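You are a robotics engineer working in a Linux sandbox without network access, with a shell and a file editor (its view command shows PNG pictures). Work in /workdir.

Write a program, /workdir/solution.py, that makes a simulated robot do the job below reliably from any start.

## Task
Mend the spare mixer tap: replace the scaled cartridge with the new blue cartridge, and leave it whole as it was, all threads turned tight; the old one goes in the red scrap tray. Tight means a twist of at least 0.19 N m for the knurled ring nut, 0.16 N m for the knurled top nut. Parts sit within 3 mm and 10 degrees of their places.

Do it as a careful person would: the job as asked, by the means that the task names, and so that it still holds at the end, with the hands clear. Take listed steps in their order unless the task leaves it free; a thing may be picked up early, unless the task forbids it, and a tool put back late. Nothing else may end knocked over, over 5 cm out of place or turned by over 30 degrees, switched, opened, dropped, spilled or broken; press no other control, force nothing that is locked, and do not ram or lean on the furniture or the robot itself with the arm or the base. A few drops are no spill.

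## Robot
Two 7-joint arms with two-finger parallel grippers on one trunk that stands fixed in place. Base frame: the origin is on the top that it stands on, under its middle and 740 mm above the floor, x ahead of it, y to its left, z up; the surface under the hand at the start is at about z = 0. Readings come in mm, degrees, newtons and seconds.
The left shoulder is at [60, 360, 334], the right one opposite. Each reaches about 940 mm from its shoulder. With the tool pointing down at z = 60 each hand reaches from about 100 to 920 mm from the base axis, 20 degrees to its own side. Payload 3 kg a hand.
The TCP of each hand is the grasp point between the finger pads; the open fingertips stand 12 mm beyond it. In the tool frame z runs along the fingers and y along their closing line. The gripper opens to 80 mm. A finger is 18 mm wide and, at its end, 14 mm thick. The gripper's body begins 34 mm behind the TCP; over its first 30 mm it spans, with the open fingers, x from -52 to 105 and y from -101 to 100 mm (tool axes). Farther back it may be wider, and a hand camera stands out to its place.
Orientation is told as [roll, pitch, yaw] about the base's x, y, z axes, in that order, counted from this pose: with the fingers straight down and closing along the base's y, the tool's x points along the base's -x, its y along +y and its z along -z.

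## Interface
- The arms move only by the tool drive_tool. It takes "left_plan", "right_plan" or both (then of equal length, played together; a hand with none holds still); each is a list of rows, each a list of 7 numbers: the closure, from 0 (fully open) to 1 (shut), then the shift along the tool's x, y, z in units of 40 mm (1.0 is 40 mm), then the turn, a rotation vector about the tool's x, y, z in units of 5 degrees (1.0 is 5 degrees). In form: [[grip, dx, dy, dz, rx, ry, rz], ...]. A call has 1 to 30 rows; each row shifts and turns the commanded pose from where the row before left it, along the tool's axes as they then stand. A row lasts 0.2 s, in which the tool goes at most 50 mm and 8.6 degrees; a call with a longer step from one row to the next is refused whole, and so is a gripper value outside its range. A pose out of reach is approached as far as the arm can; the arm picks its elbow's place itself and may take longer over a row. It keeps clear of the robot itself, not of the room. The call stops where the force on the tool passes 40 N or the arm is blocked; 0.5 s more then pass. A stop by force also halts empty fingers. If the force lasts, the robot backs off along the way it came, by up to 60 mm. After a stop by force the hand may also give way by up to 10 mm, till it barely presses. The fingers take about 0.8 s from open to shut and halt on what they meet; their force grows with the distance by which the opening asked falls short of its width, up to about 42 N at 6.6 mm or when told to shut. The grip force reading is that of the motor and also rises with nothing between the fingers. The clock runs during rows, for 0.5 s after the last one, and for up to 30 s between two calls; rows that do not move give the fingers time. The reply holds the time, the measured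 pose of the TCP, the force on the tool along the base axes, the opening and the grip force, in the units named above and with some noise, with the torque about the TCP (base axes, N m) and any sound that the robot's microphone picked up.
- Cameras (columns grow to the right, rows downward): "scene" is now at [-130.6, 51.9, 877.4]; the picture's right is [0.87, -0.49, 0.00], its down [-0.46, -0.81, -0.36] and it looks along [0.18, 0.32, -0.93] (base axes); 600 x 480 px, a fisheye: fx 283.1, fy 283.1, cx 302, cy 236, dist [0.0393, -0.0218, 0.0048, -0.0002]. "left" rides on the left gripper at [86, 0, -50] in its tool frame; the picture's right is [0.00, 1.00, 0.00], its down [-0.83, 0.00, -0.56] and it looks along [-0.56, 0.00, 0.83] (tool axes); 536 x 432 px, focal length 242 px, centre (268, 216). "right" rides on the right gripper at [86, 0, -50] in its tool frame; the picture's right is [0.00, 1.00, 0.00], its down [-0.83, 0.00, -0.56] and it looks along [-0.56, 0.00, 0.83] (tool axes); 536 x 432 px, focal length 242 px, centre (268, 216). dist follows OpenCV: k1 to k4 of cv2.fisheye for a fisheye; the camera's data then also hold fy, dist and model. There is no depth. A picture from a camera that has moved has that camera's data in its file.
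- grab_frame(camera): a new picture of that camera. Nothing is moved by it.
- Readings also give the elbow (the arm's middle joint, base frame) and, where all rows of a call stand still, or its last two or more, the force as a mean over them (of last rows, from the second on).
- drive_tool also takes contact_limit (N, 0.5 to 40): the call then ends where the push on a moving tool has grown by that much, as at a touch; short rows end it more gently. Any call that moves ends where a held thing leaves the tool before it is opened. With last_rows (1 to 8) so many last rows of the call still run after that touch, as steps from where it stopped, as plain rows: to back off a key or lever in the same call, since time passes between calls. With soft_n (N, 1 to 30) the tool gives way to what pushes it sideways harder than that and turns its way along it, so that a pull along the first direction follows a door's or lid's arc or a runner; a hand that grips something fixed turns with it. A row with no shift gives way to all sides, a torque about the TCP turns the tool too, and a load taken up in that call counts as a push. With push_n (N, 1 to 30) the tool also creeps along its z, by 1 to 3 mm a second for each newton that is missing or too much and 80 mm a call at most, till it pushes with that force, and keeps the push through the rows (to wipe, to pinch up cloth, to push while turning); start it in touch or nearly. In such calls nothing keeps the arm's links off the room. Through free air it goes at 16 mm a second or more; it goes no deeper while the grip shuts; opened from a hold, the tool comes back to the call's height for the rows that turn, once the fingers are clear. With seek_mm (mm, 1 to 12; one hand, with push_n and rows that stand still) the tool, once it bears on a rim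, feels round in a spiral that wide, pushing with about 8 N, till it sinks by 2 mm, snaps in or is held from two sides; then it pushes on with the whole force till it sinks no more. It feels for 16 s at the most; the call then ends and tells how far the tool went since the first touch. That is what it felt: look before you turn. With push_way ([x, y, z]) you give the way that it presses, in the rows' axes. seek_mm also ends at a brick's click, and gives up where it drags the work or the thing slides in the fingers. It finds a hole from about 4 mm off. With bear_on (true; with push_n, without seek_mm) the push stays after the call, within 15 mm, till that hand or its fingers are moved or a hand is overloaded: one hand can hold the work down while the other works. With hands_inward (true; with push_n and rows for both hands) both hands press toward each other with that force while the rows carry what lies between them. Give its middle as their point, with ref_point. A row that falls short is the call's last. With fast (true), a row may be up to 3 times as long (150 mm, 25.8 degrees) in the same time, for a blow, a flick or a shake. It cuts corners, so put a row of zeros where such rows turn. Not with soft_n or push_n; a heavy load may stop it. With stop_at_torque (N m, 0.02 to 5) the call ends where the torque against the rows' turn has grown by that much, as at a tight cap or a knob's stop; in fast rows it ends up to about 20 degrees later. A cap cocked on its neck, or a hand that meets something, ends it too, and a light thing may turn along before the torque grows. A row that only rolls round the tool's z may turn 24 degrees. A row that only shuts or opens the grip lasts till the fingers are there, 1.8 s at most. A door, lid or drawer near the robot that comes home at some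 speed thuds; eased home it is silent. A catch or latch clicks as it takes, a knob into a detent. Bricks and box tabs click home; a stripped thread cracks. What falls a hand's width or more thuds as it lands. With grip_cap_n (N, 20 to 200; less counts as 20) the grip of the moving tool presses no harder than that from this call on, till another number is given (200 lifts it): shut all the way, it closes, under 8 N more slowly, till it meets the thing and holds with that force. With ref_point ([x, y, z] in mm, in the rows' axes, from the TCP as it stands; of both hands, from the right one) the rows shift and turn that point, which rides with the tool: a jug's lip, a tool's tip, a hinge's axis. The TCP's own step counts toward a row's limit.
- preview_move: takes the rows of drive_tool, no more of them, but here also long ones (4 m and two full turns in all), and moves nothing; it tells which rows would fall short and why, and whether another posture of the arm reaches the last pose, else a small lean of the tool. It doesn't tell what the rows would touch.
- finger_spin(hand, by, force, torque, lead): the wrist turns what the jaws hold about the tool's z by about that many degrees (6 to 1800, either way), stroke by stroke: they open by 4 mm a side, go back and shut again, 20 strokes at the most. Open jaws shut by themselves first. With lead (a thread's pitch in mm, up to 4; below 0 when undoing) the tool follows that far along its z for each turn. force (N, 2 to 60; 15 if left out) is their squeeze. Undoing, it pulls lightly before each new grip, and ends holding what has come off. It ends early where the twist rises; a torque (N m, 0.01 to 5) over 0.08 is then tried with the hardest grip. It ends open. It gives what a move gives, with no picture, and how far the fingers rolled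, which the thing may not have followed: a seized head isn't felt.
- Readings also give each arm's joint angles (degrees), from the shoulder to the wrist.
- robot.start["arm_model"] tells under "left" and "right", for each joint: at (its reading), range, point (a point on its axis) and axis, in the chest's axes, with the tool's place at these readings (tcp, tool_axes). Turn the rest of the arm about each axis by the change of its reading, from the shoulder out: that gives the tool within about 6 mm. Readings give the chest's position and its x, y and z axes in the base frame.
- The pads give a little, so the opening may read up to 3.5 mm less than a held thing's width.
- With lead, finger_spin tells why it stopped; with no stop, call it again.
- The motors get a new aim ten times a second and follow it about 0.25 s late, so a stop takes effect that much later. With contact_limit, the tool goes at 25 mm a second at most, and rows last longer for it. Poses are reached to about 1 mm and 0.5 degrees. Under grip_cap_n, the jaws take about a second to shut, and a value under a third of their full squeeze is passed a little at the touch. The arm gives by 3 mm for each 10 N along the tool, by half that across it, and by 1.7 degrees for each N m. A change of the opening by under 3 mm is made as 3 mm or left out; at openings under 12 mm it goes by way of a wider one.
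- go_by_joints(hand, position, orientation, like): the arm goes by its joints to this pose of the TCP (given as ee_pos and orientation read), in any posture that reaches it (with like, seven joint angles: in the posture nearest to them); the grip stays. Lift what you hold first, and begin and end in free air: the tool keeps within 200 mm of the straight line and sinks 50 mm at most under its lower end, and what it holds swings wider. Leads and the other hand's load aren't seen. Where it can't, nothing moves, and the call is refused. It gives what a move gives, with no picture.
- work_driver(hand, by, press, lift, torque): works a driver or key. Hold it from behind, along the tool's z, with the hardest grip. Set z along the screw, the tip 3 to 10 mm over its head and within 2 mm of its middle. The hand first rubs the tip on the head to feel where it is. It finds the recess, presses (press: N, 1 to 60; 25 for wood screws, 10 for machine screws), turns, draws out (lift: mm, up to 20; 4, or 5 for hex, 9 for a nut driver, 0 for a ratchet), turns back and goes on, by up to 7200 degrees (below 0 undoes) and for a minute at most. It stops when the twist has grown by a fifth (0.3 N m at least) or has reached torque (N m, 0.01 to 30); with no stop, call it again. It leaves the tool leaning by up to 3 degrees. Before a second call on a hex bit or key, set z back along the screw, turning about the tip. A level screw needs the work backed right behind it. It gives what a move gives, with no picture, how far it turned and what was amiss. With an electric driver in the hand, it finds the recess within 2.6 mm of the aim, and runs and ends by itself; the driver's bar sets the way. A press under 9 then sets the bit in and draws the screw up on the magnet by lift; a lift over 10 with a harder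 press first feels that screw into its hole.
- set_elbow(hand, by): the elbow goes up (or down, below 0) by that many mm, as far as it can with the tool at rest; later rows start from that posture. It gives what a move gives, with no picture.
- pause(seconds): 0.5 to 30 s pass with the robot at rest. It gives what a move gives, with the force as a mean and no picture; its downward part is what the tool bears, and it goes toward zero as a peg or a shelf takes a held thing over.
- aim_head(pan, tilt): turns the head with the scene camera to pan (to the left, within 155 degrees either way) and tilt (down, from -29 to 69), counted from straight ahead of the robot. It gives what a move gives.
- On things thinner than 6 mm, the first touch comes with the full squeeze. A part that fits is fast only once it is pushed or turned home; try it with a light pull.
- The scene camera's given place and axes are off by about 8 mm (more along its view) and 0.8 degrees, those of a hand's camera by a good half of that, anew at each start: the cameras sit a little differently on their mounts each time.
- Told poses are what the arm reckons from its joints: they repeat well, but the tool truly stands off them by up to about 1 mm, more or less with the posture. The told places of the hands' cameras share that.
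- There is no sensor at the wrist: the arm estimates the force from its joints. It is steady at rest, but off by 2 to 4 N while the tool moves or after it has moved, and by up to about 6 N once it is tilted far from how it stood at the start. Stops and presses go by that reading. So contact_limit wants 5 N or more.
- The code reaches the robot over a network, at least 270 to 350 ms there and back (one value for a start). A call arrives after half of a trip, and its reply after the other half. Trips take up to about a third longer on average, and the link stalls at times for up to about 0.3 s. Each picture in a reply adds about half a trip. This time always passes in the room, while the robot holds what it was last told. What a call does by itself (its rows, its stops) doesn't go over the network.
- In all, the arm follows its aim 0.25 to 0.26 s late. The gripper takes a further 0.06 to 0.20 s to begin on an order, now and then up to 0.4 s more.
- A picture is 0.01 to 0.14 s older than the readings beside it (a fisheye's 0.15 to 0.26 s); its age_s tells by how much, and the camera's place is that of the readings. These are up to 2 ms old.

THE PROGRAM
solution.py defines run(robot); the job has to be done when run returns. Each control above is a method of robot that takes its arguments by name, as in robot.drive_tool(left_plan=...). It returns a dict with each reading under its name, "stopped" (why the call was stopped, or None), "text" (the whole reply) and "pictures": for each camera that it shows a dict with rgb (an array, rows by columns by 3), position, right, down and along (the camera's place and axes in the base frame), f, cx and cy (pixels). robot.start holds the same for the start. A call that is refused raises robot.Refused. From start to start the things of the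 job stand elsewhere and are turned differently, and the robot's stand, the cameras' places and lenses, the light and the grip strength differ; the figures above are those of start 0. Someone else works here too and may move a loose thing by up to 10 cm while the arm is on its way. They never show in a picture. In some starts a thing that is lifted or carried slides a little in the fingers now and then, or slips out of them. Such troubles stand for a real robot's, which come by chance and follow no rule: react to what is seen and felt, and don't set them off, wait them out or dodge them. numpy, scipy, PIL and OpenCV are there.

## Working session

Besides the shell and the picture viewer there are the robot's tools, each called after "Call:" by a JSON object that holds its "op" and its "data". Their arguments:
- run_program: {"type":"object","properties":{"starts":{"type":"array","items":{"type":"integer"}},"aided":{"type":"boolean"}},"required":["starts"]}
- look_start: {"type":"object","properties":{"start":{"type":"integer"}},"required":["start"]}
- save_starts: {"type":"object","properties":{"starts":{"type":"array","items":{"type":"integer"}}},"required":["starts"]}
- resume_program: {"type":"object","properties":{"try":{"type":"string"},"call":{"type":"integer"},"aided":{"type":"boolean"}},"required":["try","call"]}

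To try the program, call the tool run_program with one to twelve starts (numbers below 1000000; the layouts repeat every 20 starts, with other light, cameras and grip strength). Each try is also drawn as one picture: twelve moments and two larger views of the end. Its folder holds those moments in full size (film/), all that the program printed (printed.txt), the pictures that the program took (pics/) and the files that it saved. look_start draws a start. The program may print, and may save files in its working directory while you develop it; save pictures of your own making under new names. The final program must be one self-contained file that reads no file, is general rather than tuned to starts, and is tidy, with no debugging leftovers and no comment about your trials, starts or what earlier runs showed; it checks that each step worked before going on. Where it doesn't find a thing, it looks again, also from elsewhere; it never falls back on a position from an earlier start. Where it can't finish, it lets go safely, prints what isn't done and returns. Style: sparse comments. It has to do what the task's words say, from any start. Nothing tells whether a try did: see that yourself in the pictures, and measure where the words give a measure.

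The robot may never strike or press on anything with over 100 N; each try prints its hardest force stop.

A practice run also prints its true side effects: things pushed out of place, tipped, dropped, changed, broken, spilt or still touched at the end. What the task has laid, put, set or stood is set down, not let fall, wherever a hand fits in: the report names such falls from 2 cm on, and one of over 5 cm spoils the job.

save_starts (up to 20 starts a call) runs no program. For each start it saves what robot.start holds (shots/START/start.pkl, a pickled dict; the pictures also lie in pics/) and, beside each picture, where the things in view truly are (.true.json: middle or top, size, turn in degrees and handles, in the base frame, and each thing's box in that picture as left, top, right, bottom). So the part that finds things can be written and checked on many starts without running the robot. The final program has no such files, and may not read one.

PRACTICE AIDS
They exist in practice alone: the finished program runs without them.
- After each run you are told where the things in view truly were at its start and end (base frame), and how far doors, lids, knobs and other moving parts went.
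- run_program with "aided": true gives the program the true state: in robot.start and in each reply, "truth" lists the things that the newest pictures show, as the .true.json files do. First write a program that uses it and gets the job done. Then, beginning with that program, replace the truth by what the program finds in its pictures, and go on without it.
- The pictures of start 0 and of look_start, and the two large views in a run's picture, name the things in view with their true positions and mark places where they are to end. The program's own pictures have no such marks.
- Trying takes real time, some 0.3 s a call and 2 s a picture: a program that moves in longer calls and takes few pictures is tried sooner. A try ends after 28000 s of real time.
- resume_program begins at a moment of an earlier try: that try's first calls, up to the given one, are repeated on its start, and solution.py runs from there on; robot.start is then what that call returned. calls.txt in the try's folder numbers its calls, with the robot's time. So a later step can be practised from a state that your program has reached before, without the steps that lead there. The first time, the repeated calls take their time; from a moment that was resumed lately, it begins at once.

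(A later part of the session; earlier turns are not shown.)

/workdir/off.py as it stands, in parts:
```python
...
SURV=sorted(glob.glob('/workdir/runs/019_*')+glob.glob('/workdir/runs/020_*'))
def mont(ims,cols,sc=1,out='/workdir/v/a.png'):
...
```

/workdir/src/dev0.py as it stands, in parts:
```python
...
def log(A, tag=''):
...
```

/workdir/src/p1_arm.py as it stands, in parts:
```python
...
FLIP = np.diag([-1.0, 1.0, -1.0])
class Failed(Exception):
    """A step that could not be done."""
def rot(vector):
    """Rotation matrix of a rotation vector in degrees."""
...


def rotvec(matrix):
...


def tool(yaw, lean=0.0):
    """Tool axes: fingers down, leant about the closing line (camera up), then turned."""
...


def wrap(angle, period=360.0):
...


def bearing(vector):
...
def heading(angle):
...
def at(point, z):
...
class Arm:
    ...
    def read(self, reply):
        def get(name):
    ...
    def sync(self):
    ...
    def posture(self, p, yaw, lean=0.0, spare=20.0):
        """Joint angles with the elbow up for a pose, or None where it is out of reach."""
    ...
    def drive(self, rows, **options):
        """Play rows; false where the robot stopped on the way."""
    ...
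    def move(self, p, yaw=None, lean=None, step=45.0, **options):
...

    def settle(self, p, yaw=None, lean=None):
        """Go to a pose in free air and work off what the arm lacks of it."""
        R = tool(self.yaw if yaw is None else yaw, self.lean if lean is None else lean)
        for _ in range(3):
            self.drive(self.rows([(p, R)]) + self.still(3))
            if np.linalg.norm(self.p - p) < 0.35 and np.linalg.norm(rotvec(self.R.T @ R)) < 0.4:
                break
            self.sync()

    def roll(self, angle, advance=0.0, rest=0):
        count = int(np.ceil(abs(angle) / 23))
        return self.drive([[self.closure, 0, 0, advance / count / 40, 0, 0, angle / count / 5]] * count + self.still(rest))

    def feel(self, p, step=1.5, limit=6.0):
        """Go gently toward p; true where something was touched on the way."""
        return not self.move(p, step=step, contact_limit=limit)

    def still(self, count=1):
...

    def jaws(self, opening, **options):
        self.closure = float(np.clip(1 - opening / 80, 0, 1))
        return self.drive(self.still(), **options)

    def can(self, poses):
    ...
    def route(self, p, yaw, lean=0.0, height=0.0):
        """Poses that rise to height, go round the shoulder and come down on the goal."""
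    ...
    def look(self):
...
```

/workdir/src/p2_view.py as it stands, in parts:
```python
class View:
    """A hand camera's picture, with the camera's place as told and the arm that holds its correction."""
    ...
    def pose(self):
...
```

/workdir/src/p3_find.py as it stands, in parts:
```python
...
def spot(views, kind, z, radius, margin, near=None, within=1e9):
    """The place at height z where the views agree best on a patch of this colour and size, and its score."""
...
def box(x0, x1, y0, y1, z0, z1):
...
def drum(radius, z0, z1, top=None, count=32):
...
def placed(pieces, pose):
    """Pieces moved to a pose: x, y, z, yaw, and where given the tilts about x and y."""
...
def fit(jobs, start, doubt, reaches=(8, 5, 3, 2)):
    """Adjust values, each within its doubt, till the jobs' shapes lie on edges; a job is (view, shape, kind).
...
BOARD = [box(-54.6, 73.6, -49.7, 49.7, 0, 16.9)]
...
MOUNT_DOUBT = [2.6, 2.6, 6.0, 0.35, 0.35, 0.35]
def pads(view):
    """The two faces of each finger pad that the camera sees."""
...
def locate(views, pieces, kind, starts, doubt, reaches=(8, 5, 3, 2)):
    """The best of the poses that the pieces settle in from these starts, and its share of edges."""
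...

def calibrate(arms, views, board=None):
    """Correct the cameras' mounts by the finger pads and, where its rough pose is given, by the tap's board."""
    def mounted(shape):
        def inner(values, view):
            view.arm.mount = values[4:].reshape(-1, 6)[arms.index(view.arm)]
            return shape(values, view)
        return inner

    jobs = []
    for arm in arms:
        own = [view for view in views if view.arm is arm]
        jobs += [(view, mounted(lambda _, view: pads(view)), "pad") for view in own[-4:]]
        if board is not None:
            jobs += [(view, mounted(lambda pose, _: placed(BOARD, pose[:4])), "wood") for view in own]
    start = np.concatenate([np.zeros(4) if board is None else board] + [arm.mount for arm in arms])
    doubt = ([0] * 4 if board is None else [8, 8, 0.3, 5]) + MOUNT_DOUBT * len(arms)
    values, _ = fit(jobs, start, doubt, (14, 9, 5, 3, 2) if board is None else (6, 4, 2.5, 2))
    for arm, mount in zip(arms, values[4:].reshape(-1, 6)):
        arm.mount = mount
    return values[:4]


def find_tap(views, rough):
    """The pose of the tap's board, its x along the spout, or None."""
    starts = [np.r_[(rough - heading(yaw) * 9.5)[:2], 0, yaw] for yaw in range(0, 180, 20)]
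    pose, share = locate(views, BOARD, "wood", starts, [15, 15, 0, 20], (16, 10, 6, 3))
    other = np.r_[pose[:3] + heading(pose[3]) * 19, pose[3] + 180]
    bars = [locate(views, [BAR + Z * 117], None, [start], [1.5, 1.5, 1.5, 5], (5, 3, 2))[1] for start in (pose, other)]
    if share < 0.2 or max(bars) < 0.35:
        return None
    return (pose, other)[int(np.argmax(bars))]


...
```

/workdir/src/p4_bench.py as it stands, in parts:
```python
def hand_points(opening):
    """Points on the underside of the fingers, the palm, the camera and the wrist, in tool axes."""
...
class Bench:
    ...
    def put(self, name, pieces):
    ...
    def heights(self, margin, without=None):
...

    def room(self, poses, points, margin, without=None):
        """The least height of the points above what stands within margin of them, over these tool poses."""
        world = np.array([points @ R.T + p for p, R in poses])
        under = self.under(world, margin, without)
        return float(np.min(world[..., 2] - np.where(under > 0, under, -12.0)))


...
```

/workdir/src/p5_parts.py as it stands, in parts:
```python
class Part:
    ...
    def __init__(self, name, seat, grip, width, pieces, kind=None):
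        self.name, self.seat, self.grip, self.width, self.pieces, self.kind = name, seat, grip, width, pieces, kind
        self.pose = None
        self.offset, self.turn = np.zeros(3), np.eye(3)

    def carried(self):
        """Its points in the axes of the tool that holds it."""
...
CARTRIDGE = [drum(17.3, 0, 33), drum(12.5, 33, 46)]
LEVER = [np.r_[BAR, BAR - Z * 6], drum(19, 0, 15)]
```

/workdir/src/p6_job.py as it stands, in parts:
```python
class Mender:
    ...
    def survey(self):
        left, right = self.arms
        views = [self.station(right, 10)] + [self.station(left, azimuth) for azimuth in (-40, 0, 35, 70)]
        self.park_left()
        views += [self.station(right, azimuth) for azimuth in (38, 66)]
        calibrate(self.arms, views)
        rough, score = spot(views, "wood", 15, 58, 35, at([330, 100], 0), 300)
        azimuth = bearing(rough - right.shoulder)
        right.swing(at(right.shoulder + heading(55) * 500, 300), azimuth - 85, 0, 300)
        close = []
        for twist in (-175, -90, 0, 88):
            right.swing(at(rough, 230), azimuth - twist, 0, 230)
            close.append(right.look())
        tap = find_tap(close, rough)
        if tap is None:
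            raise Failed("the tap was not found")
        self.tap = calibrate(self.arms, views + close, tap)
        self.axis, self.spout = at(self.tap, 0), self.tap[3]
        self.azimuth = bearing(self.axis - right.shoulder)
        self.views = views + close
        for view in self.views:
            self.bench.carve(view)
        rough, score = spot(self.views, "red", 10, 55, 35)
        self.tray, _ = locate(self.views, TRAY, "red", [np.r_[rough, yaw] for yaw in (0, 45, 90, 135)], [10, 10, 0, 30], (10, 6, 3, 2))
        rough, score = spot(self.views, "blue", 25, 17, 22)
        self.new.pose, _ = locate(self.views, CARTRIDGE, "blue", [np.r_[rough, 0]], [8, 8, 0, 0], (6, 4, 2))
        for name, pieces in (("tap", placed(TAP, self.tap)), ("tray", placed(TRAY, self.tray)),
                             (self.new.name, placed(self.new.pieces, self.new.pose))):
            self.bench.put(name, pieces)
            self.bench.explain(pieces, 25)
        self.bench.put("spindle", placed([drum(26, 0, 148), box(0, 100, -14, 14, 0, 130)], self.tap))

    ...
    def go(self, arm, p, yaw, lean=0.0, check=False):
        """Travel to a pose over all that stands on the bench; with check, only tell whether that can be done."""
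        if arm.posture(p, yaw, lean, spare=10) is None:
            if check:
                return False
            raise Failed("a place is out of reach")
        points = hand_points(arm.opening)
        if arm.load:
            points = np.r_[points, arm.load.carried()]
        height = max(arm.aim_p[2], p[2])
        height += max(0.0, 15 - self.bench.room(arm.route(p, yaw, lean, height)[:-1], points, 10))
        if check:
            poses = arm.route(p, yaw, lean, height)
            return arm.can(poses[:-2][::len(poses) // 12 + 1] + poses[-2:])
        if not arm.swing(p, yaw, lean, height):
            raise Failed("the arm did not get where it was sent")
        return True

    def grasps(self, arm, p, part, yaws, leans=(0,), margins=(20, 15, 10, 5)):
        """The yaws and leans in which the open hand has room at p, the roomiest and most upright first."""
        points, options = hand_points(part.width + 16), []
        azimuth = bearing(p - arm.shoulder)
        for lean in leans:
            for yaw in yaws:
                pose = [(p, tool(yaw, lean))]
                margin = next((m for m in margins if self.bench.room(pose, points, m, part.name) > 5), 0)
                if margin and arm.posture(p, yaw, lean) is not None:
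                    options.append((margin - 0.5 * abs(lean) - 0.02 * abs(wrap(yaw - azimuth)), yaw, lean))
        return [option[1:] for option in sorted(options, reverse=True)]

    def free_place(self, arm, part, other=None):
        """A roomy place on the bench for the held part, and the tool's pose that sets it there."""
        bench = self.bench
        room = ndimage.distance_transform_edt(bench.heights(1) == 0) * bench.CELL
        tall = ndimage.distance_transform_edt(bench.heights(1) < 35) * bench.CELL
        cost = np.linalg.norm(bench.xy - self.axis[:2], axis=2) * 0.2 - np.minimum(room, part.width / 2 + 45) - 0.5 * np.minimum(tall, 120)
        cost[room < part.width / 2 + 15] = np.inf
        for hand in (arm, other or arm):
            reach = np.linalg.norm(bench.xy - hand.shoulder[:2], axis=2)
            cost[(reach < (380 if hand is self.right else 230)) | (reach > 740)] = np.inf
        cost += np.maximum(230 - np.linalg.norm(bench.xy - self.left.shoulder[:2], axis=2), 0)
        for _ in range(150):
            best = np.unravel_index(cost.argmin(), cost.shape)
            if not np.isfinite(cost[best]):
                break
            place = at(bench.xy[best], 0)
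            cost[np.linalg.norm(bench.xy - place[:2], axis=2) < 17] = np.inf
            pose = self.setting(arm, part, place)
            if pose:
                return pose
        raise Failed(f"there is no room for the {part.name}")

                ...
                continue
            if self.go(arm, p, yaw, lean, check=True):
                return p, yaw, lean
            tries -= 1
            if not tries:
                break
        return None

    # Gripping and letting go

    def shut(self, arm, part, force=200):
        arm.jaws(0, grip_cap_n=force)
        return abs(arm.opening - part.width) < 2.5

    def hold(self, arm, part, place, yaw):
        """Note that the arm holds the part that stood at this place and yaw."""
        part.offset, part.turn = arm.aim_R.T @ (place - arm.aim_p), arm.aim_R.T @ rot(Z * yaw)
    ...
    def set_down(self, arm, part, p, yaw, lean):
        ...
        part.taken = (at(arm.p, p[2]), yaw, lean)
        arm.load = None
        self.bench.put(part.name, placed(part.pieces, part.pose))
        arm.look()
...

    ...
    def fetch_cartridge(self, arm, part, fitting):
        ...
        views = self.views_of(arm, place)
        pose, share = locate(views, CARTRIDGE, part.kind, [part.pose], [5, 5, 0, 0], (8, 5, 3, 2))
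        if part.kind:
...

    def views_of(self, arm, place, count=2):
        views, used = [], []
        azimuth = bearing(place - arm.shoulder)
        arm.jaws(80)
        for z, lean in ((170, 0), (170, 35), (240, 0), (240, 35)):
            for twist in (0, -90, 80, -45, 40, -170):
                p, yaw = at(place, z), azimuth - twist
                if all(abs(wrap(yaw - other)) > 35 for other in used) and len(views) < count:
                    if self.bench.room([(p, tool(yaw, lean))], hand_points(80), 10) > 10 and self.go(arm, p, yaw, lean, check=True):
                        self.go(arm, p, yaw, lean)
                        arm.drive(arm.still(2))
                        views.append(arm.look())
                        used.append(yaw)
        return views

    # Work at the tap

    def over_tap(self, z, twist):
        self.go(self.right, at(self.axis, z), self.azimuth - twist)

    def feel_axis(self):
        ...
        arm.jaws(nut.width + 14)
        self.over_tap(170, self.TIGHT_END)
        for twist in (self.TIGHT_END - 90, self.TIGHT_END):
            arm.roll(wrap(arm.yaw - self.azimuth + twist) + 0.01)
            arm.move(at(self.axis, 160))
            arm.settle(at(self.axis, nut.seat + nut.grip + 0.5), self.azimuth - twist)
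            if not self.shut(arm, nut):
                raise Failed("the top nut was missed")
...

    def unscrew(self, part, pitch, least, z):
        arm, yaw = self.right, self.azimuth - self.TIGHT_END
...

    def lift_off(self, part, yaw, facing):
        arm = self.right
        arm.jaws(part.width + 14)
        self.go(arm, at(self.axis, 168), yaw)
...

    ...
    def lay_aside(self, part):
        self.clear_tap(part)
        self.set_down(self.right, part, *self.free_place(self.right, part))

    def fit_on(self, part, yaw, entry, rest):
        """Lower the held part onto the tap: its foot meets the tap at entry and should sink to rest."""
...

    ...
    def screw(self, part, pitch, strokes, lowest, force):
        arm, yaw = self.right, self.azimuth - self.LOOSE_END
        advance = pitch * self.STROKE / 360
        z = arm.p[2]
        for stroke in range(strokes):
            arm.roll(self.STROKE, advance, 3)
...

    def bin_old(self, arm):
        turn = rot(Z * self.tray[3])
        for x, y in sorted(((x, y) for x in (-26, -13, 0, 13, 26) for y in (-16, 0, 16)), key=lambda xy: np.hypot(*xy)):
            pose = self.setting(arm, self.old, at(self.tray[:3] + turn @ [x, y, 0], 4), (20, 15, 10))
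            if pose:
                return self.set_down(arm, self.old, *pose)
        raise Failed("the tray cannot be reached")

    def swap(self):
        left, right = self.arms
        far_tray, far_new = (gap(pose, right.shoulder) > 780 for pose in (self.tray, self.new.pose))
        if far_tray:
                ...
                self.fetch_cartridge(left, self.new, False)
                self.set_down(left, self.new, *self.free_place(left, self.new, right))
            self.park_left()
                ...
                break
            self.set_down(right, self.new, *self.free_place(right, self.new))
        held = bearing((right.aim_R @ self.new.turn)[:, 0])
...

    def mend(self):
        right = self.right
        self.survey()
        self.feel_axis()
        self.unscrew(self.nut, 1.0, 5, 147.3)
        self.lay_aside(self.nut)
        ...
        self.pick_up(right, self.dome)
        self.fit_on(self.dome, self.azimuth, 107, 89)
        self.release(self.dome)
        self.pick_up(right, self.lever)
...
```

View /workdir/v/a.png

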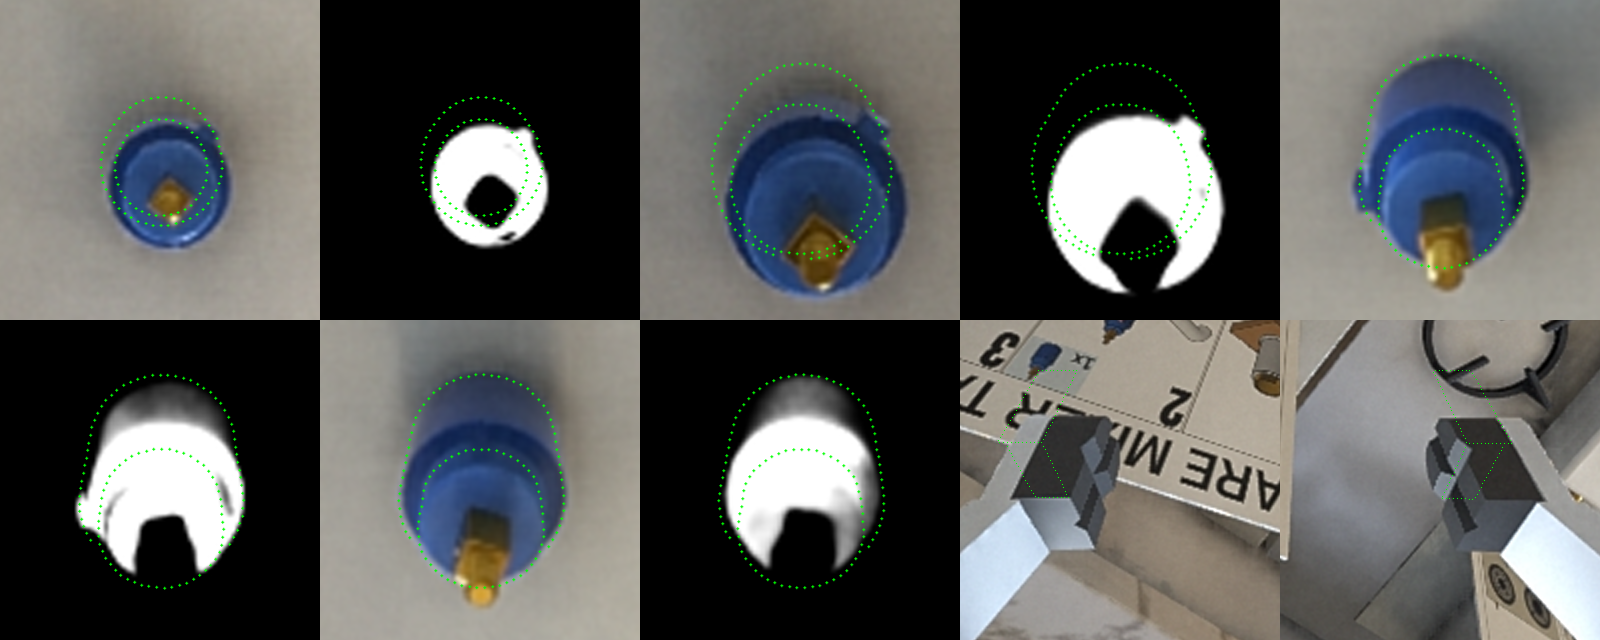

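```bash
cd /workdir && python3 - <<'EOF'
s=open('src/p3_find.py').read()
a=s.index("def calibrate("); b=s.index("def find_tap(")
s=s[:a]+'''def calibrate(arm, views):
    """Correct a camera's mount by the finger pads."""
    def shape(mount, view):
        arm.mount = mount
        return pads(view)

    jobs = [(view, shape, "pad") for view in views if view.arm is arm][-3:]
    starts = [[x, y, 0, 0, 0, 0] for x in (-6, -2, 2, 6) for y in (-10, -6, -2, 2, 6, 10)]
    best = max((fit(jobs[-2:], start, [3, 3, 6, 0, 0, 0], (8, 5, 3)) for start in starts), key=lambda result: result[1])[0]
    arm.mount = fit(jobs, best, MOUNT_DOUBT, (4, 2))[0]


def refine(arms, views, tap):
    """Fit the pose of the tap's board and the cameras' mounts together."""
    def mounted(shape):
        def inner(values, view):
            view.arm.mount = values[4:].reshape(-1, 6)[arms.index(view.arm)]
            return shape(values, view)
        return inner

    jobs = [(view, mounted(lambda pose, _: placed(BOARD, pose[:4])), "wood") for view in views]
    for arm in arms:
        jobs += [(view, mounted(lambda _, view: pads(view)), "pad") for view in views if view.arm is arm][-4:]
    start = np.concatenate([tap] + [arm.mount for arm in arms])
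    values, _ = fit(jobs, start, [8, 8, 0.3, 5] + MOUNT_DOUBT * len(arms), (6, 4, 2.5, 2))
    for arm, mount in zip(arms, values[4:].reshape(-1, 6)):
        arm.mount = mount
    return values[:4]


'''+s[b:]
open('src/p3_find.py','w').write(s)
s=open('src/p5_parts.py').read()
s=s.replace("LEVER = [","CARTRIDGE_TOP = [drum(17.3, 33, 33), drum(12.5, 33, 46)]\nLEVER = [")
open('src/p5_parts.py','w').write(s)
s=open('src/p6_job.py').read()
s=s.replace("        calibrate(self.arms, views)\n","        for arm in self.arms:\n            calibrate(arm, views)\n").replace("self.tap = calibrate(self.arms, views + close, tap)","self.tap = refine(self.arms, views + close, tap)")
s=s.replace('locate(self.views, CARTRIDGE, "blue"','locate(self.views, CARTRIDGE_TOP, "blue"').replace("locate(views, CARTRIDGE, part.kind","locate(views, CARTRIDGE_TOP, part.kind")
a=s.index("    def views_of("); b=s.index("    # Work at the tap")
s=s[:a]+'''    def views_of(self, arm, place, count=2):
        """Pictures of a place with the camera as nearly straight above it as can be."""
        views, used = [], []
        azimuth = bearing(place - arm.shoulder)
        arm.jaws(80)
        for z, lean in ((150, 0), (200, 0), (170, 35), (240, 35), (300, 20)):
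            for twist in (0, -90, 80, -45, 40, -170, -130):
                yaw = azimuth - twist
                p = at(place - tool(yaw, lean) @ View.PLACE, z)
                if all(abs(wrap(yaw - other)) > 35 for other in used) and len(views) < count:
                    if self.bench.room([(p, tool(yaw, lean))], hand_points(80), 10) > 10 and self.go(arm, p, yaw, lean, check=True):
                        self.go(arm, p, yaw, lean)
                        arm.drive(arm.still(2))
                        views.append(arm.look())
                        used.append(yaw)
        return views

'''+s[b:]
open('src/p6_job.py','w').write(s)
EOF
cat > t1.py <<'EOF'
from off import *
np.set_printoptions(suppress=True,linewidth=200,precision=1)
M={}
for k,d in enumerate(SURV):
    A,V,T=survey(d); arms=list(A.values()); W=[v for v in V if v.tag=='wide']; Rg=[v for v in V if v.tag=='ring']
    t0=time.process_time()
    for a in arms: calibrate(a,W)
    p,s=spot(W,'wood',15,58,35,at([300,100],0),330)
    b=refine(arms,W+Rg,find_tap(Rg,p)); M[d]={s:a.mount for s,a in A.items()}
    t=T['blue cartridge']; lug=t['yaw']-90; c=at(t['centre'],0)-heading(lug)*1.5
    p,s=spot(W+Rg,'blue',25,17,22); p,s=locate(W+Rg,CARTRIDGE_TOP,'blue',[np.r_[p,0]],[8,8,0,0],(6,4,2))
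    out=['%.1fs'%(time.process_time()-t0),b[:2]-T['knurled top nut']['centre'][:2],A['left'].mount,p[:2]-c[:2],'|']
    for v in [v for v in V if v.tag=='cart']:
        p,s=locate([v],CARTRIDGE_TOP,'blue',[np.r_[c+[3,-3,0],0]],[5,5,0,0])
        out.append('%.1f,%.1f %.2f|'%(*(p[:2]-c[:2]),s))
    print(d[-3:],*out)
pickle.dump(M,open('mounts.pkl','wb'))
EOF
python3 t1.py; ./mk.sh p1_arm.py p2_view.py p3_find.py p4_bench.py p5_parts.py p6_job.py dev1.py
```

```text
t33 1.3s [-0.7  0.7] [-3.6 -3.6  3.6  0.6 -0.  -0.2] [ 0.3 -0.8] | 0.1,-1.2 0.65| 0.2,-0.9 0.53|
t20 1.3s [-0.4 -1.3] [-0.1  1.5  4.1  0.  -0.5 -0.7] [-0.3 -2. ] | -0.0,-1.2 0.39| -0.2,-1.2 0.46| -0.2,-1.3 0.44| -0.2,-1.5 0.52| -0.5,-1.5 0.44|
t22 1.3s [-0.1 -0.3] [ 1.2  1.6  2.4  0.5  0.3 -0.3] [ 0.5 -0.5] | 0.4,0.0 0.69| 0.4,0.0 0.56|
t23 1.2s [-0.3 -0. ] [-5.3 -3.6 -5.1  0.3 -0.1 -0.4] [-1.2  0.4] | -0.6,0.5 0.46| -0.4,0.2 0.50| -0.5,0.5 0.46| -0.3,0.5 0.48| -0.8,0.3 0.46|
t27 1.3s [ 0.2 -0.1] [ 3.7  5.3  0.   0.5  0.1 -0.1] [-0.2 -0.3] | 0.4,0.0 0.43| -0.0,-0.4 0.49| -0.2,-0.3 0.51| -0.2,-0.1 0.51| -0.1,0.1 0.44|
t28 1.2s [0.9 0.1] [ 0.7  1.3 -4.2  0.3  0.3  0.3] [ 1.3 -0.8] | 0.3,-0.3 0.38| 0.3,-0.0 0.46|
t30 1.3s [ 0.4 -0.3] [-6.9 -9.9  1.3 -0.   0.2  0.1] [ 0.9 -0.7] | 0.9,-0.3 0.34| 0.6,-1.2 0.21| 1.1,-0.7 0.18| 0.1,-0.5 0.47| 0.5,-1.2 0.32|
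t31 1.3s [0.6 0.6] [-0.1 -1.7 -5.2  0.2  0.1  0. ] [ 1.3 -0.1] | 0.6,0.5 0.39| 0.9,0.3 0.47|
t36 1.3s [-0.  -1.2] [-1.8 -0.  -1.8  0.1  0.1  0.3] [-0.8 -0.9] | -0.8,-1.0 0.43| -0.9,-0.5 0.51| -0.8,-0.3 0.49| -0.4,-0.4 0.47| -0.4,-0.8 0.43|
t38 1.3s [ 0.4 -0. ] [-2.9  1.2 -9.3 -0.3  0.1  0.1] [ 0.9 -0.4] | 0.8,0.1 0.39| 0.8,0.0 0.40| 0.9,-0.2 0.51| 0.5,-0.3 0.48| 0.5,-0.3 0.45|
1057 ../solution.py
```

```bash
cd /workdir && sed -i 's/for x in (-6, -2, 2, 6) for y in (-10, -6, -2, 2, 6, 10)\]/for x in (-9, -4.5, 0, 4.5, 9) for y in range(-12, 13, 4)]/' src/p3_find.py && cat > lg.py <<'EOF'
"""lg.py RUNDIR [from to] [filter]: compact call log"""
import sys,pickle,glob,numpy as np,re
np.set_printoptions(suppress=True,precision=1,linewidth=200)
def load(n):
    d=sorted(glob.glob(f'/workdir/runs/*{n}*'))[-1] if not n.startswith('/') else n
    return d,pickle.load(open(d+'/log.pkl','rb'))
SH={'blue cartridge':'new','loose chrome lever':'lev','chrome dome':'dome','knurled top nut':'nut','red scrap tray':'tray','knurled ring nut':'ring'}
def short(n):
    return SH.get(n) or ('ring' if 'ring' in n and 'nut' in n else 'old' if 'cartridge' in n else None)
def extra(r): return ' | '.join(l for l in r['text'].split('\n') if l and not l.startswith(('left_','right_','chest','head','clock','left joints','right joints','stops so')))
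def line(i,e,tr=True):
    r=e.get('reply',{}); st='/'.join(s for s in e['stack'] if s not in('mend','drive','<listcomp>','<genexpr>','call'))[-62:]
    if e['call']=='grab_frame':
        return f"{i} LOOK {st} "+(' '.join(f"{short(t['name'])}{np.array(t['centre']).astype(int)}y{t['yaw']:.0f}t{t['tilt']}" for t in r.get('truth',[]) if short(t['name']) and 'centre' in t) if tr else '')
    if e['call']=='preview_move': return f"{i} prev {st} {'NO' if 'fall short' in r['text'] else 'ok'}"
    s='left' if 'left_plan' in e['kw'] or e['kw'].get('hand')=='left' else 'right'
    if 'clock' not in r: return f"{i} {e['call']} {st} refused"
    g=lambda k:np.array(r[f'{s}_{k}'])
    return f"{i} {r['clock']:.0f}s {s[0]} {st} {g('ee_pos')} y{g('orientation')[2]:.0f} w{g('opening'):.1f} F{np.round(g('wrist_force')).astype(int)} T{g('torque')[2]:.2f} {'STOP ' if r['stopped'] else ''}{extra(r)[:110]}"
if __name__=='__main__':
    d,D=load(sys.argv[1]); L=D['log']
    a,b=(int(sys.argv[2]),int(sys.argv[3])) if len(sys.argv)>3 else (-12,0)
    if a<0: a,b=len(L)+a,len(L)+b
    for i in range(max(a,0),min(b,len(L))):
        l=line(i,L[i])
        if len(sys.argv)<5 or re.search(sys.argv[4],l): print(l)
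EOF
./mk.sh p1_arm.py p2_view.py p3_find.py p4_bench.py p5_parts.py p6_job.py dev1.py
```

```text
1057 ../solution.py
```

Call:
{"op": "run_program", "data": {"starts": [1], "aided": true}}

```text
start 1: the program ran to its end; ended at 344 s after 183 calls; force stops 0; side effects: mend nut is still touched; picture: runs/022_start1/film.png
truly, at the start (base frame, mm): blue cartridge middle [155.0, 164.0, 36.0], turned 70.0 degrees; loose chrome lever middle [282.0, 85.0, 125.0], turned -90.0 degrees; chrome dome middle [282.0, 45.0, 103.0], turned -90.0 degrees; knurled top nut middle [282.0, 45.0, 141.0], turned -90.0 degrees; mend scrap top [282.0, 285.0, 4.0], turned -90.0 degrees; vent tube middle [462.0, -93.0, 51.0], turned 90.0 degrees; tap leaflet middle [529.0, 230.0, 133.0], turned -97.0 degrees; vent tube middle [462.0, -155.0, 51.0], turned 90.0 degrees; vent tube middle [462.0, -217.0, 51.0], turned 90.0 degrees; vent stand middle [462.0, -155.0, 23.0], turned -90.0 degrees; green baby bottle middle [357.0, -100.0, 55.0], turned -70.0 degrees; red scrap tray middle [282.0, 285.0, 13.0], turned -90.0 degrees; yellow baby bottle middle [357.0, -183.0, 55.0], turned -50.0 degrees
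truly, at the end (base frame, mm): blue cartridge middle [155.0, 164.0, 36.0], turned 70.0 degrees; knurled ring nut middle [282.0, 45.0, 160.0], turned 154.0 degrees; chrome dome middle [79.0, 109.0, 14.0], turned 104.0 degrees; knurled top nut middle [154.0, 64.0, 8.0], turned 46.0 degrees; scaled cartridge middle [281.0, 45.0, 107.0], turned -90.0 degrees; mend scrap top [282.0, 285.0, 4.0], turned -90.0 degrees; yellow hood middle [247.0, -93.0, 23.0], turned 90.0 degrees; green baby bottle middle [357.0, -100.0, 55.0], turned -70.0 degrees; yellow baby bottle middle [357.0, -183.0, 55.0], turned -50.0 degrees; pink collar middle [247.0, -171.0, 10.0], turned 90.0 degrees; red scrap tray middle [282.0, 285.0, 13.0], turned -90.0 degrees; vent stand middle [462.0, -155.0, 23.0], turned -90.0 degrees; tap leaflet middle [529.0, 230.0, 133.0], turned -97.0 degrees; teat middle [247.0, -249.0, 19.0], turned 90.0 degrees; green hood middle [247.0, -327.0, 23.0], turned 90.0 degrees
axis [282.01  45.12   0.  ] [281.72  45.12   0.03  89.99]
Not done: there is no room for the ring nut
```

```bash
cd /workdir && python3 lg.py 022_start1 38 200 'LOOK|STOP|shut|feel|prev.*NO' | cut -c1-190 | tail -75; cat > hm.py <<'EOF'
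from off import *
import lg
ims=[]
for n in sys.argv[1:]:
    d,D=lg.load(n); H=D['heights']; im=cv2.applyColorMap(np.clip(H*255/200,0,255).astype(np.uint8),cv2.COLORMAP_TURBO)[...,::-1].copy(); im[H==0]=255
    ims.append(im[::-1,::-1][15:,20:-30])
mont(ims,min(4,len(ims)),3 if len(ims)<3 else 1.7)
EOF
python3 hm.py 022_start1
```

```text
38 71s r feel_axis/settle [282.1  44.3 147.9] y-31 w37.7 F[-1  1  0] T-0.02 
39 72s r feel_axis/settle [281.9  45.5 147.2] y-31 w37.7 F[-1  0  0] T0.06 
40 74s r feel_axis/shut:top nut/jaws [281.7  45.3 147.2] y-31 w22.6 F[-2 -1  0] T0.06 
41 76s r feel_axis [281.7  45.3 147.2] y-31 w22.6 F[-2 -1  0] T0.06 
42 77s r feel_axis/jaws [281.7  45.3 147.2] y-31 w37.7 F[-1  1  0] T0.06 
45 82s r unscrew:top nut/shut:top nut/jaws [282.   45.1 147.4] y-31 w22.6 F[-1  1  0] T0.01 
53 100s r unscrew:top nut/shut:top nut/jaws [281.5  45.3 147.2] y-30 w22.9 F[-1 -2  0] T-0.03 
61 118s r unscrew:top nut/shut:top nut/jaws [281.8  45.2 149.3] y-31 w22.9 F[0 1 0] T0.00 
68 132s r unscrew:top nut/shut:top nut/jaws [282.1  45.  149.5] y-31 w22.9 F[-1 -1  0] T0.03 
76 148s r unscrew:top nut/shut:top nut/jaws [281.8  45.2 150.3] y-30 w22.9 F[1 1 1] T-0.03 
85 166s r unscrew:top nut/shut:top nut/jaws [281.7  45.3 151.7] y-31 w22.6 F[ 1 -1  0] T-0.03 
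88 174s r unscrew:top nut/feel/move [281.6  45.4 169.7] y-127 w22.6 F[ 0  0 -1] T-0.08 
91 LOOK lay_aside:top nut/clear_tap:top nut/look new[155 164  36]y70t0 lev[282  85 123]y-90t4 dome[282  45 103]y-90t0 nut[281  45 159]y54t0 old[281  45 107]y-90t0 tray[282 285  13]y-90t0
94 LOOK lay_aside:top nut/set_down:top nut/look new[155 164  36]y70t0 lev[282  85 123]y-90t4 dome[282  45 103]y-90t0 nut[155  64  19]y46t0 tray[282 285  13]y-90t0
95 184s r lay_aside:top nut/set_down:top nut/feel/move [154.9  64.6  14.9] y-135 w22.6 F[0 0 2] T0.04 STOP stopped in row 10 (right hand): the force on the tool changed by as much as was ask
97 LOOK lay_aside:top nut/set_down:top nut/look new[155 164  36]y70t0 lev[282  85 123]y-90t4 dome[282  45 103]y-90t0 nut[154  64   8]y46t0 tray[282 285  13]y-90t0
99 LOOK lay_aside:top nut/set_down:top nut/look new[155 164  36]y70t0 lev[282  85 123]y-90t4 dome[282  45 103]y-90t0 nut[154  64   8]y46t0 tray[282 285  13]y-90t0
105 200s r lift_off:lever/shut:lever/jaws [282.3  45.1 130.5] y90 w37.2 F[ 0  0 -1] T-0.10 
106 LOOK lift_off:lever/look new[155 164  36]y70t0 lev[282  85 123]y-90t4 dome[282  45 103]y-90t0 nut[154  64   8]y46t0 old[281  45 107]y-90t0 tray[282 285  13]y-90t0
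107 203s r lift_off:lever/feel/move [282.3  44.7 160.5] y90 w37.2 F[0 1 0] T-0.04 
110 LOOK lay_aside:lever/clear_tap:lever/look new[155 164  36]y70t0 lev[281  85 157]y-90t4 dome[282  45 103]y-90t0 nut[154  64   8]y46t0 old[281  45 107]y-90t0 tray[282 285  13]y-90t0
111 prev lay_aside:lever/free_place:lever/setting:lever/go/can NO
112 prev lay_aside:lever/free_place:lever/setting:lever/go/can NO
115 LOOK lay_aside:lever/set_down:lever/look new[155 164  36]y70t0 lev[556 -28  18]y-30t5 dome[282  45 103]y-90t0 nut[154  64   8]y46t0
116 216s r lay_aside:lever/set_down:lever/feel/move [591.5 -47.6  12.6] y150 w37.2 F[0 0 2] T-0.04 STOP stopped in row 12 (right hand): the force on the tool changed by as much as was asked;
118 LOOK lay_aside:lever/set_down:lever/look new[155 164  36]y70t0 lev[557 -28   8]y-29t0 dome[282  45 103]y-90t0 nut[154  64   8]y46t0
120 LOOK lay_aside:lever/set_down:lever/look new[155 164  36]y70t0 lev[557 -28   8]y-29t0 dome[282  45 103]y-90t0 nut[154  64   8]y46t0
126 235s r lift_off:dome/shut:dome/jaws [282.2  45.4 110.8] y61 w50.7 F[ 1  0 -1] T0.02 
127 LOOK lift_off:dome/look new[155 164  36]y70t0 lev[557 -28   8]y-29t0 dome[282  45 103]y-90t0 nut[154  64   8]y46t0 old[281  45 107]y-90t0 tray[282 285  13]y-90t0
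128 238s r lift_off:dome/feel/move [282.3  45.6 141.4] y61 w50.7 F[-1  0  0] T-0.02 heard: pop
131 LOOK lay_aside:dome/clear_tap:dome/look new[155 164  36]y70t0 lev[557 -28   8]y-29t0 ring[282  45 100]y-90t0 dome[282  45 166]y-90t1 nut[154  64   8]y46t0 old[281  45 107]y-90t0 tray[282
134 LOOK lay_aside:dome/set_down:dome/look new[155 164  36]y70t0 lev[557 -28   8]y-29t0 dome[ 79 109  26]y104t0 nut[154  64   8]y46t0 tray[282 285  13]y-90t0
135 250s r lay_aside:dome/set_down:dome/feel/move [ 78.8 109.3  21.8] y-105 w50.7 F[0 1 2] T0.10 STOP stopped in row 12 (right hand): the force on the tool changed by as much as was asked; t
137 LOOK lay_aside:dome/set_down:dome/look new[155 164  36]y70t0 lev[557 -28   8]y-29t0 dome[ 79 109  14]y104t0 nut[154  64   8]y46t0 tray[282 285  13]y-90t0
139 LOOK lay_aside:dome/set_down:dome/look new[155 164  36]y70t0 lev[557 -28   8]y-29t0 dome[ 79 109  14]y104t0 nut[154  64   8]y46t0 tray[282 285  13]y-90t0
145 269s r unscrew:ring nut/shut:ring nut/jaws [281.6  45.4 110.9] y-30 w45.0 F[1 0 0] T0.11 
153 285s r unscrew:ring nut/shut:ring nut/jaws [282.4  44.7 111.1] y-31 w45.5 F[-1 -3  2] T-0.04 
159 299s r unscrew:ring nut/shut:ring nut/jaws [281.9  45.2 110.6] y-30 w46.0 F[-1  0  0] T0.07 
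167 315s r unscrew:ring nut/shut:ring nut/jaws [282.3  44.8 110.7] y-31 w46.3 F[1 0 1] T0.06 
176 334s r unscrew:ring nut/shut:ring nut/jaws [282.   45.  110.5] y-31 w46.3 F[ 0 -4  3] T0.13 
179 341s r unscrew:ring nut/feel/move [281.8  46.  128.4] y-126 w46.3 F[ 0 -2 -1] T-0.04 
182 LOOK lay_aside:ring nut/clear_tap:ring nut/look new[155 164  36]y70t0 lev[557 -28   8]y-29t0 ring[282  45 160]y154t1 dome[ 79 109  14]y104t0 nut[154  64   8]y46t0 old[281  45 107]y-90t0 
```

View /workdir/v/a.png

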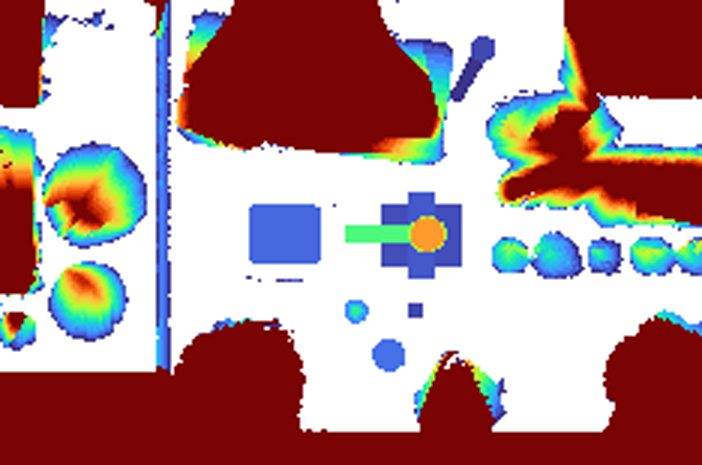

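```bash
cd /workdir
cat > b.sh <<'EOF'
#!/bin/bash
cd /workdir; ./mk.sh $(cd src; ls p[0-9]*.py) "$@"
EOF
chmod +x b.sh
python3 - <<'EOF'
s=open('src/p4_bench.py').read()
a=s.index("    def room(self"); b=s.index("TAP = ")
s=s[:a]+'''    def room(self, points, margin, without=None):
        """The least height of each set of points above what stands within margin of them."""
        under = self.under(points, margin, without)
        return np.min(points[..., 2] - np.where(under > 0, under, -12.0), axis=-1)


'''+s[b:]
open('src/p4_bench.py','w').write(s)

s=open('src/p1_arm.py').read()
a=s.index("    def settle("); b=s.index("    def feel(")
s=s[:a]+'''    def settle(self, p, yaw=None, lean=None):
        """Go to a pose in free air and work off what the arm lacks of it."""
        R = tool(self.yaw if yaw is None else yaw, self.lean if lean is None else lean)
        for _ in range(3):
            self.drive(self.rows([(p, R)]) + self.still(3))
            if np.linalg.norm(self.p - p) < 0.5 and np.linalg.norm(rotvec(self.R.T @ R)) < 0.5:
                break
            self.sync()

    def roll(self, angle, advance=0.0):
        """Rows that turn the tool about its own axis and follow a thread."""
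        count = int(np.ceil(abs(angle) / 23))
        return [[self.closure, 0, 0, advance / count / 40, 0, 0, angle / count / 5]] * count

'''+s[b:]
s=s.replace('''    def jaws(self, opening, **options):
        self.closure = float(np.clip(1 - opening / 80, 0, 1))
        return self.drive(self.still(), **options)
''','''    def jaws(self, opening):
        """The row that opens or shuts the fingers."""
        self.closure = float(np.clip(1 - opening / 80, 0, 1))
        return self.still()

    def open(self, opening):
        self.drive(self.jaws(opening))
''')
open('src/p1_arm.py','w').write(s)

s=open('src/p5_parts.py').read()
s=s.replace('''        self.pose = None
        self.offset, self.turn = np.zeros(3), np.eye(3)
''','''        self.pose = self.taken = None
        self.offset, self.turn = Z * grip, FLIP @ rot(Z * 0)
''')
open('src/p5_parts.py','w').write(s)

s=open('src/p6_job.py').read()
s=s.replace("self.bench.room(arm.route(p, yaw, lean, height)[:-1], points, 10))","self.bench.room(np.concatenate([points @ R.T + on for on, R in arm.route(p, yaw, lean, height)[:-1]]), 10))")
s=s.replace('''                pose = [(p, tool(yaw, lean))]
                margin = next((m for m in margins if self.bench.room(pose, points, m, part.name) > 5), 0)''','''                hand = points @ tool(yaw, lean).T + p
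                margin = next((m for m in margins if self.bench.room(hand, m, part.name) > 5), 0)''')
s=s.replace("self.bench.room([(p, tool(yaw, lean))], hand_points(80), 10) > 10","self.bench.room(hand_points(80) @ tool(yaw, lean).T + p, 10) > 10")
a=s.index("    def free_place("); b=s.index("    # Gripping and letting go")
s=s[:a]+'''    def free_place(self, arm, part, other=None, lean=0.0):
        """The tool's pose that stands a part on a free place of the bench, as near the tap as can be."""
        bench = self.bench
        free = bench.heights(part.width / 2 + 5, part.name)[::2, ::2] == 0
        places = bench.xy[::2, ::2][free]
        cost = np.linalg.norm(places - self.axis[:2], axis=1)
        cost += 3 * np.maximum(215 - np.linalg.norm(places - self.left.shoulder[:2], axis=1), 0)
        for hand in (arm, other or arm):
            reach = np.linalg.norm(places - hand.shoulder[:2], axis=1)
            cost += 3 * np.maximum((390 if hand is self.right else 260) - reach, 0) + 9 * np.maximum(reach - 730, 0)
        order = np.argsort(cost)[:900]
        places, cost = np.c_[places[order], np.full(len(order), part.grip)], cost[order]
        yaws = np.arange(0, 360, 15)
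        costs = np.full((len(yaws), len(places)), np.inf)
        for row, yaw in zip(costs, yaws):
            hand, foot = (places[:, None] + points @ tool(yaw, lean).T for points in (hand_points(part.width + 16), part.carried()))
            for margin in (8, 15, 25):
                fits = (bench.room(hand, margin, part.name) > 5) & (bench.under(foot, min(margin + 4, 18), part.name).max(1) == 0)
                row[fits] = cost[fits] - 3 * margin
        for _ in range(200):
            row, column = np.unravel_index(costs.argmin(), costs.shape)
            if not np.isfinite(costs[row, column]):
                break
            p, yaw = places[column], yaws[row]
            if arm.posture(p, yaw, lean) is not None and self.go(arm, p, yaw, lean, check=True):
                return p, yaw, lean
            costs[np.ix_(np.abs(wrap(yaws - yaw)) < 20, np.linalg.norm(places - p, axis=1) < 22)] = np.inf
        raise Failed(f"there is no room for the {part.name}")

    def share_out(self):
        """Choose a place on the bench for each part that comes off, the largest first."""
        self.bench.put("scrap", placed([box(-45, 45, -35, 35, 0, 78)], self.tray))
        for part in (self.lever, self.dome, self.ring, self.nut):
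            p, yaw, _ = part.taken = self.free_place(self.right, part)
            fingers = box(-10, 10, -part.width / 2 - 22, part.width / 2 + 22, 0, 1)
            self.bench.put(part.name, placed(part.pieces + [fingers], np.r_[at(p, 0), yaw]))
        self.bench.put("scrap", [])

'''+s[b:]
s=s.replace('''        arm.jaws(0, grip_cap_n=force)
''','''        arm.drive(before + arm.jaws(0), grip_cap_n=force)
''').replace("def shut(self, arm, part, force=200):","def shut(self, arm, part, force=200, before=()):").replace("arm.drive(before + arm.jaws(0)","arm.drive([*before, *arm.jaws(0)]")
import re
s=re.sub(r"(arm|right)\.jaws\(([^0][^)]*)\)",r"\1.open(\2)",s)
s=s.replace("            arm.roll(wrap(arm.yaw - self.azimuth + twist) + 0.01)\n            arm.move(at(self.axis, 160))\n","            arm.move(at(self.axis, 160))\n            arm.move(arm.aim_p, self.azimuth - twist)\n")
s=s.replace("        self.over_tap(170, self.TIGHT_END)\n        for twist in (self.TIGHT_END - 90, self.TIGHT_END):","        self.over_tap(170, self.TIGHT_END - 90)\n        for twist in (self.TIGHT_END - 90, self.TIGHT_END):")
a=s.index("    def unscrew("); b=s.index("    def lift_off(")
s=s[:a]+'''    def regrip(self, part, z, back, force=200):
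        """Let go of a nut, turn the hand back to the start of a stroke and take hold again."""
        arm = self.right
        twist = self.TIGHT_END if back > 0 else self.LOOSE_END
        rows = arm.jaws(part.width + 12) + arm.rows([(at(self.axis, z), tool(self.azimuth - twist + back))])
        if not self.shut(arm, part, force, rows + arm.roll(back) + arm.still(2)):
            raise Failed(f"the {part.name} was missed")

    def unscrew(self, part, pitch, least, z):
        arm = self.right
        advance = pitch * self.STROKE / 360
        arm.settle(at(self.axis, z), self.azimuth - self.TIGHT_END)
        if not self.shut(arm, part):
            raise Failed(f"the {part.name} was missed")
        for stroke in range(least + 5):
            arm.drive(arm.roll(-self.STROKE, -advance) + arm.still(2))
            if stroke + 1 >= least:
                before = arm.p[2]
                arm.drive(arm.rows([(arm.aim_p + Z * 3, arm.aim_R)]) + arm.still(3))
                if arm.p[2] - before > 2.0 and not arm.feel(arm.aim_p + Z * 14, 4, 10):
                    self.hold(arm, part, arm.aim_p - Z * part.grip, 0)
                    return
            z += advance if part is self.nut else 0
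            self.regrip(part, z, self.STROKE)
        raise Failed(f"the {part.name} does not come off")

'''+s[b:]
s=s.replace("self.set_down(self.right, part, *self.free_place(self.right, part))","self.set_down(self.right, part, *part.taken)")
a=s.index("        for stroke in range(strokes):"); b=s.index("        arm.load = None\n        reply")
s=s[:a]+'''        for _ in range(strokes):
            arm.drive(arm.roll(self.STROKE, advance) + arm.still(3))
            z = max(z - advance, lowest)
            self.regrip(part, z, -self.STROKE, force)
'''+s[b:]
s=s.replace("        arm, yaw = self.right, self.azimuth - self.LOOSE_END\n","        arm = self.right\n")
a=s.index("    def bin_old("); b=s.index("    def swap(")
s=s[:a]+'''    def bin_old(self, arm):
        turn = rot(Z * self.tray[3])
        for margin in (20, 10, 5):
            for x, y in sorted(((x, y) for x in (-26, -13, 0, 13, 26) for y in (-16, 0, 16)), key=lambda xy: np.hypot(*xy)):
                p = at(self.tray[:3] + turn @ [x, y, 0], 4 + self.old.grip)
                for yaw, lean in self.grasps(arm, p, self.old, np.arange(0, 360, 15), [arm.lean], [margin])[:12:2]:
                    if self.bench.under(p, 25) <= 25 and self.go(arm, p, yaw, lean, check=True):
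                        return self.set_down(arm, self.old, p, yaw, lean)
        raise Failed("the tray cannot be reached")

'''+s[b:]
s=s.replace("self.free_place(left, self.new, right))","self.free_place(left, self.new, right, left.lean))").replace("self.free_place(right, self.new))","self.free_place(right, self.new, None, right.lean))")
s=s.replace("        self.survey()\n","        self.survey()\n        self.share_out()\n")
s=s.replace('''        self.fit_on(self.dome, self.azimuth, 107, 89)
''','''        self.fit_on(self.dome, self.azimuth, 107, 89, 25)
''').replace("def fit_on(self, part, yaw, entry, rest):","def fit_on(self, part, yaw, entry, rest, press=0):")
s=s.replace('''        arm.look()
        if arm.p[2] - part.grip > rest + 2:''','''        if press:
            arm.feel(at(self.axis, part.grip + rest - 9), 1.5, press)
        arm.look()
        if arm.p[2] - part.grip > rest + 2:''')
open('src/p6_job.py','w').write(s)
EOF
sed -i 's/Z \* grip, FLIP @ rot(Z \* 0)/Z * grip, FLIP/' src/p5_parts.py; grep -n "jaws" src/p6_job.py; ./b.sh dev1.py
```

```text
135:        arm.drive([*before, *arm.jaws(0)], grip_cap_n=force)
236:        rows = arm.jaws(part.width + 12) + arm.rows([(at(self.axis, z), tool(self.azimuth - twist + back))])
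1068 ../solution.py
```

Call:
{"op": "run_program", "data": {"starts": [1], "aided": true}}

```text
start 1: the program ran to its end; ended at 265 s after 126 calls; force stops 0; side effects: mend nut is still touched; picture: runs/023_start1/film.png
truly, at the start (base frame, mm): blue cartridge middle [155.0, 164.0, 36.0], turned 70.0 degrees; loose chrome lever middle [282.0, 85.0, 125.0], turned -90.0 degrees; chrome dome middle [282.0, 45.0, 103.0], turned -90.0 degrees; knurled top nut middle [282.0, 45.0, 141.0], turned -90.0 degrees; mend scrap top [282.0, 285.0, 4.0], turned -90.0 degrees; vent tube middle [462.0, -93.0, 51.0], turned 90.0 degrees; tap leaflet middle [529.0, 230.0, 133.0], turned -97.0 degrees; vent tube middle [462.0, -155.0, 51.0], turned 90.0 degrees; vent tube middle [462.0, -217.0, 51.0], turned 90.0 degrees; vent stand middle [462.0, -155.0, 23.0], turned -90.0 degrees; green baby bottle middle [357.0, -100.0, 55.0], turned -70.0 degrees; red scrap tray middle [282.0, 285.0, 13.0], turned -90.0 degrees; yellow baby bottle middle [357.0, -183.0, 55.0], turned -50.0 degrees
truly, at the end (base frame, mm): blue cartridge middle [155.0, 164.0, 36.0], turned 70.0 degrees; loose chrome lever middle [135.0, 60.0, 8.0], turned -30.0 degrees; knurled ring nut middle [80.0, 141.0, 130.0], turned 159.0 degrees; chrome dome middle [190.0, 120.0, 14.0], turned -166.0 degrees; knurled top nut middle [191.0, -19.0, 8.0], turned -12.0 degrees; scaled cartridge middle [281.0, 45.0, 107.0], turned -90.0 degrees; mend scrap top [282.0, 285.0, 4.0], turned -90.0 degrees; red scrap tray middle [282.0, 285.0, 13.0], turned -90.0 degrees; yellow hood middle [247.0, -93.0, 23.0], turned 90.0 degrees; pink collar middle [247.0, -171.0, 10.0], turned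 90.0 degrees; green baby bottle middle [357.0, -100.0, 55.0], turned -70.0 degrees; teat middle [247.0, -249.0, 19.0], turned 90.0 degrees
axis [282.17  45.02   0.  ] [281.61  45.06   0.03  89.96]
Not done: the arm did not get where it was sent
```

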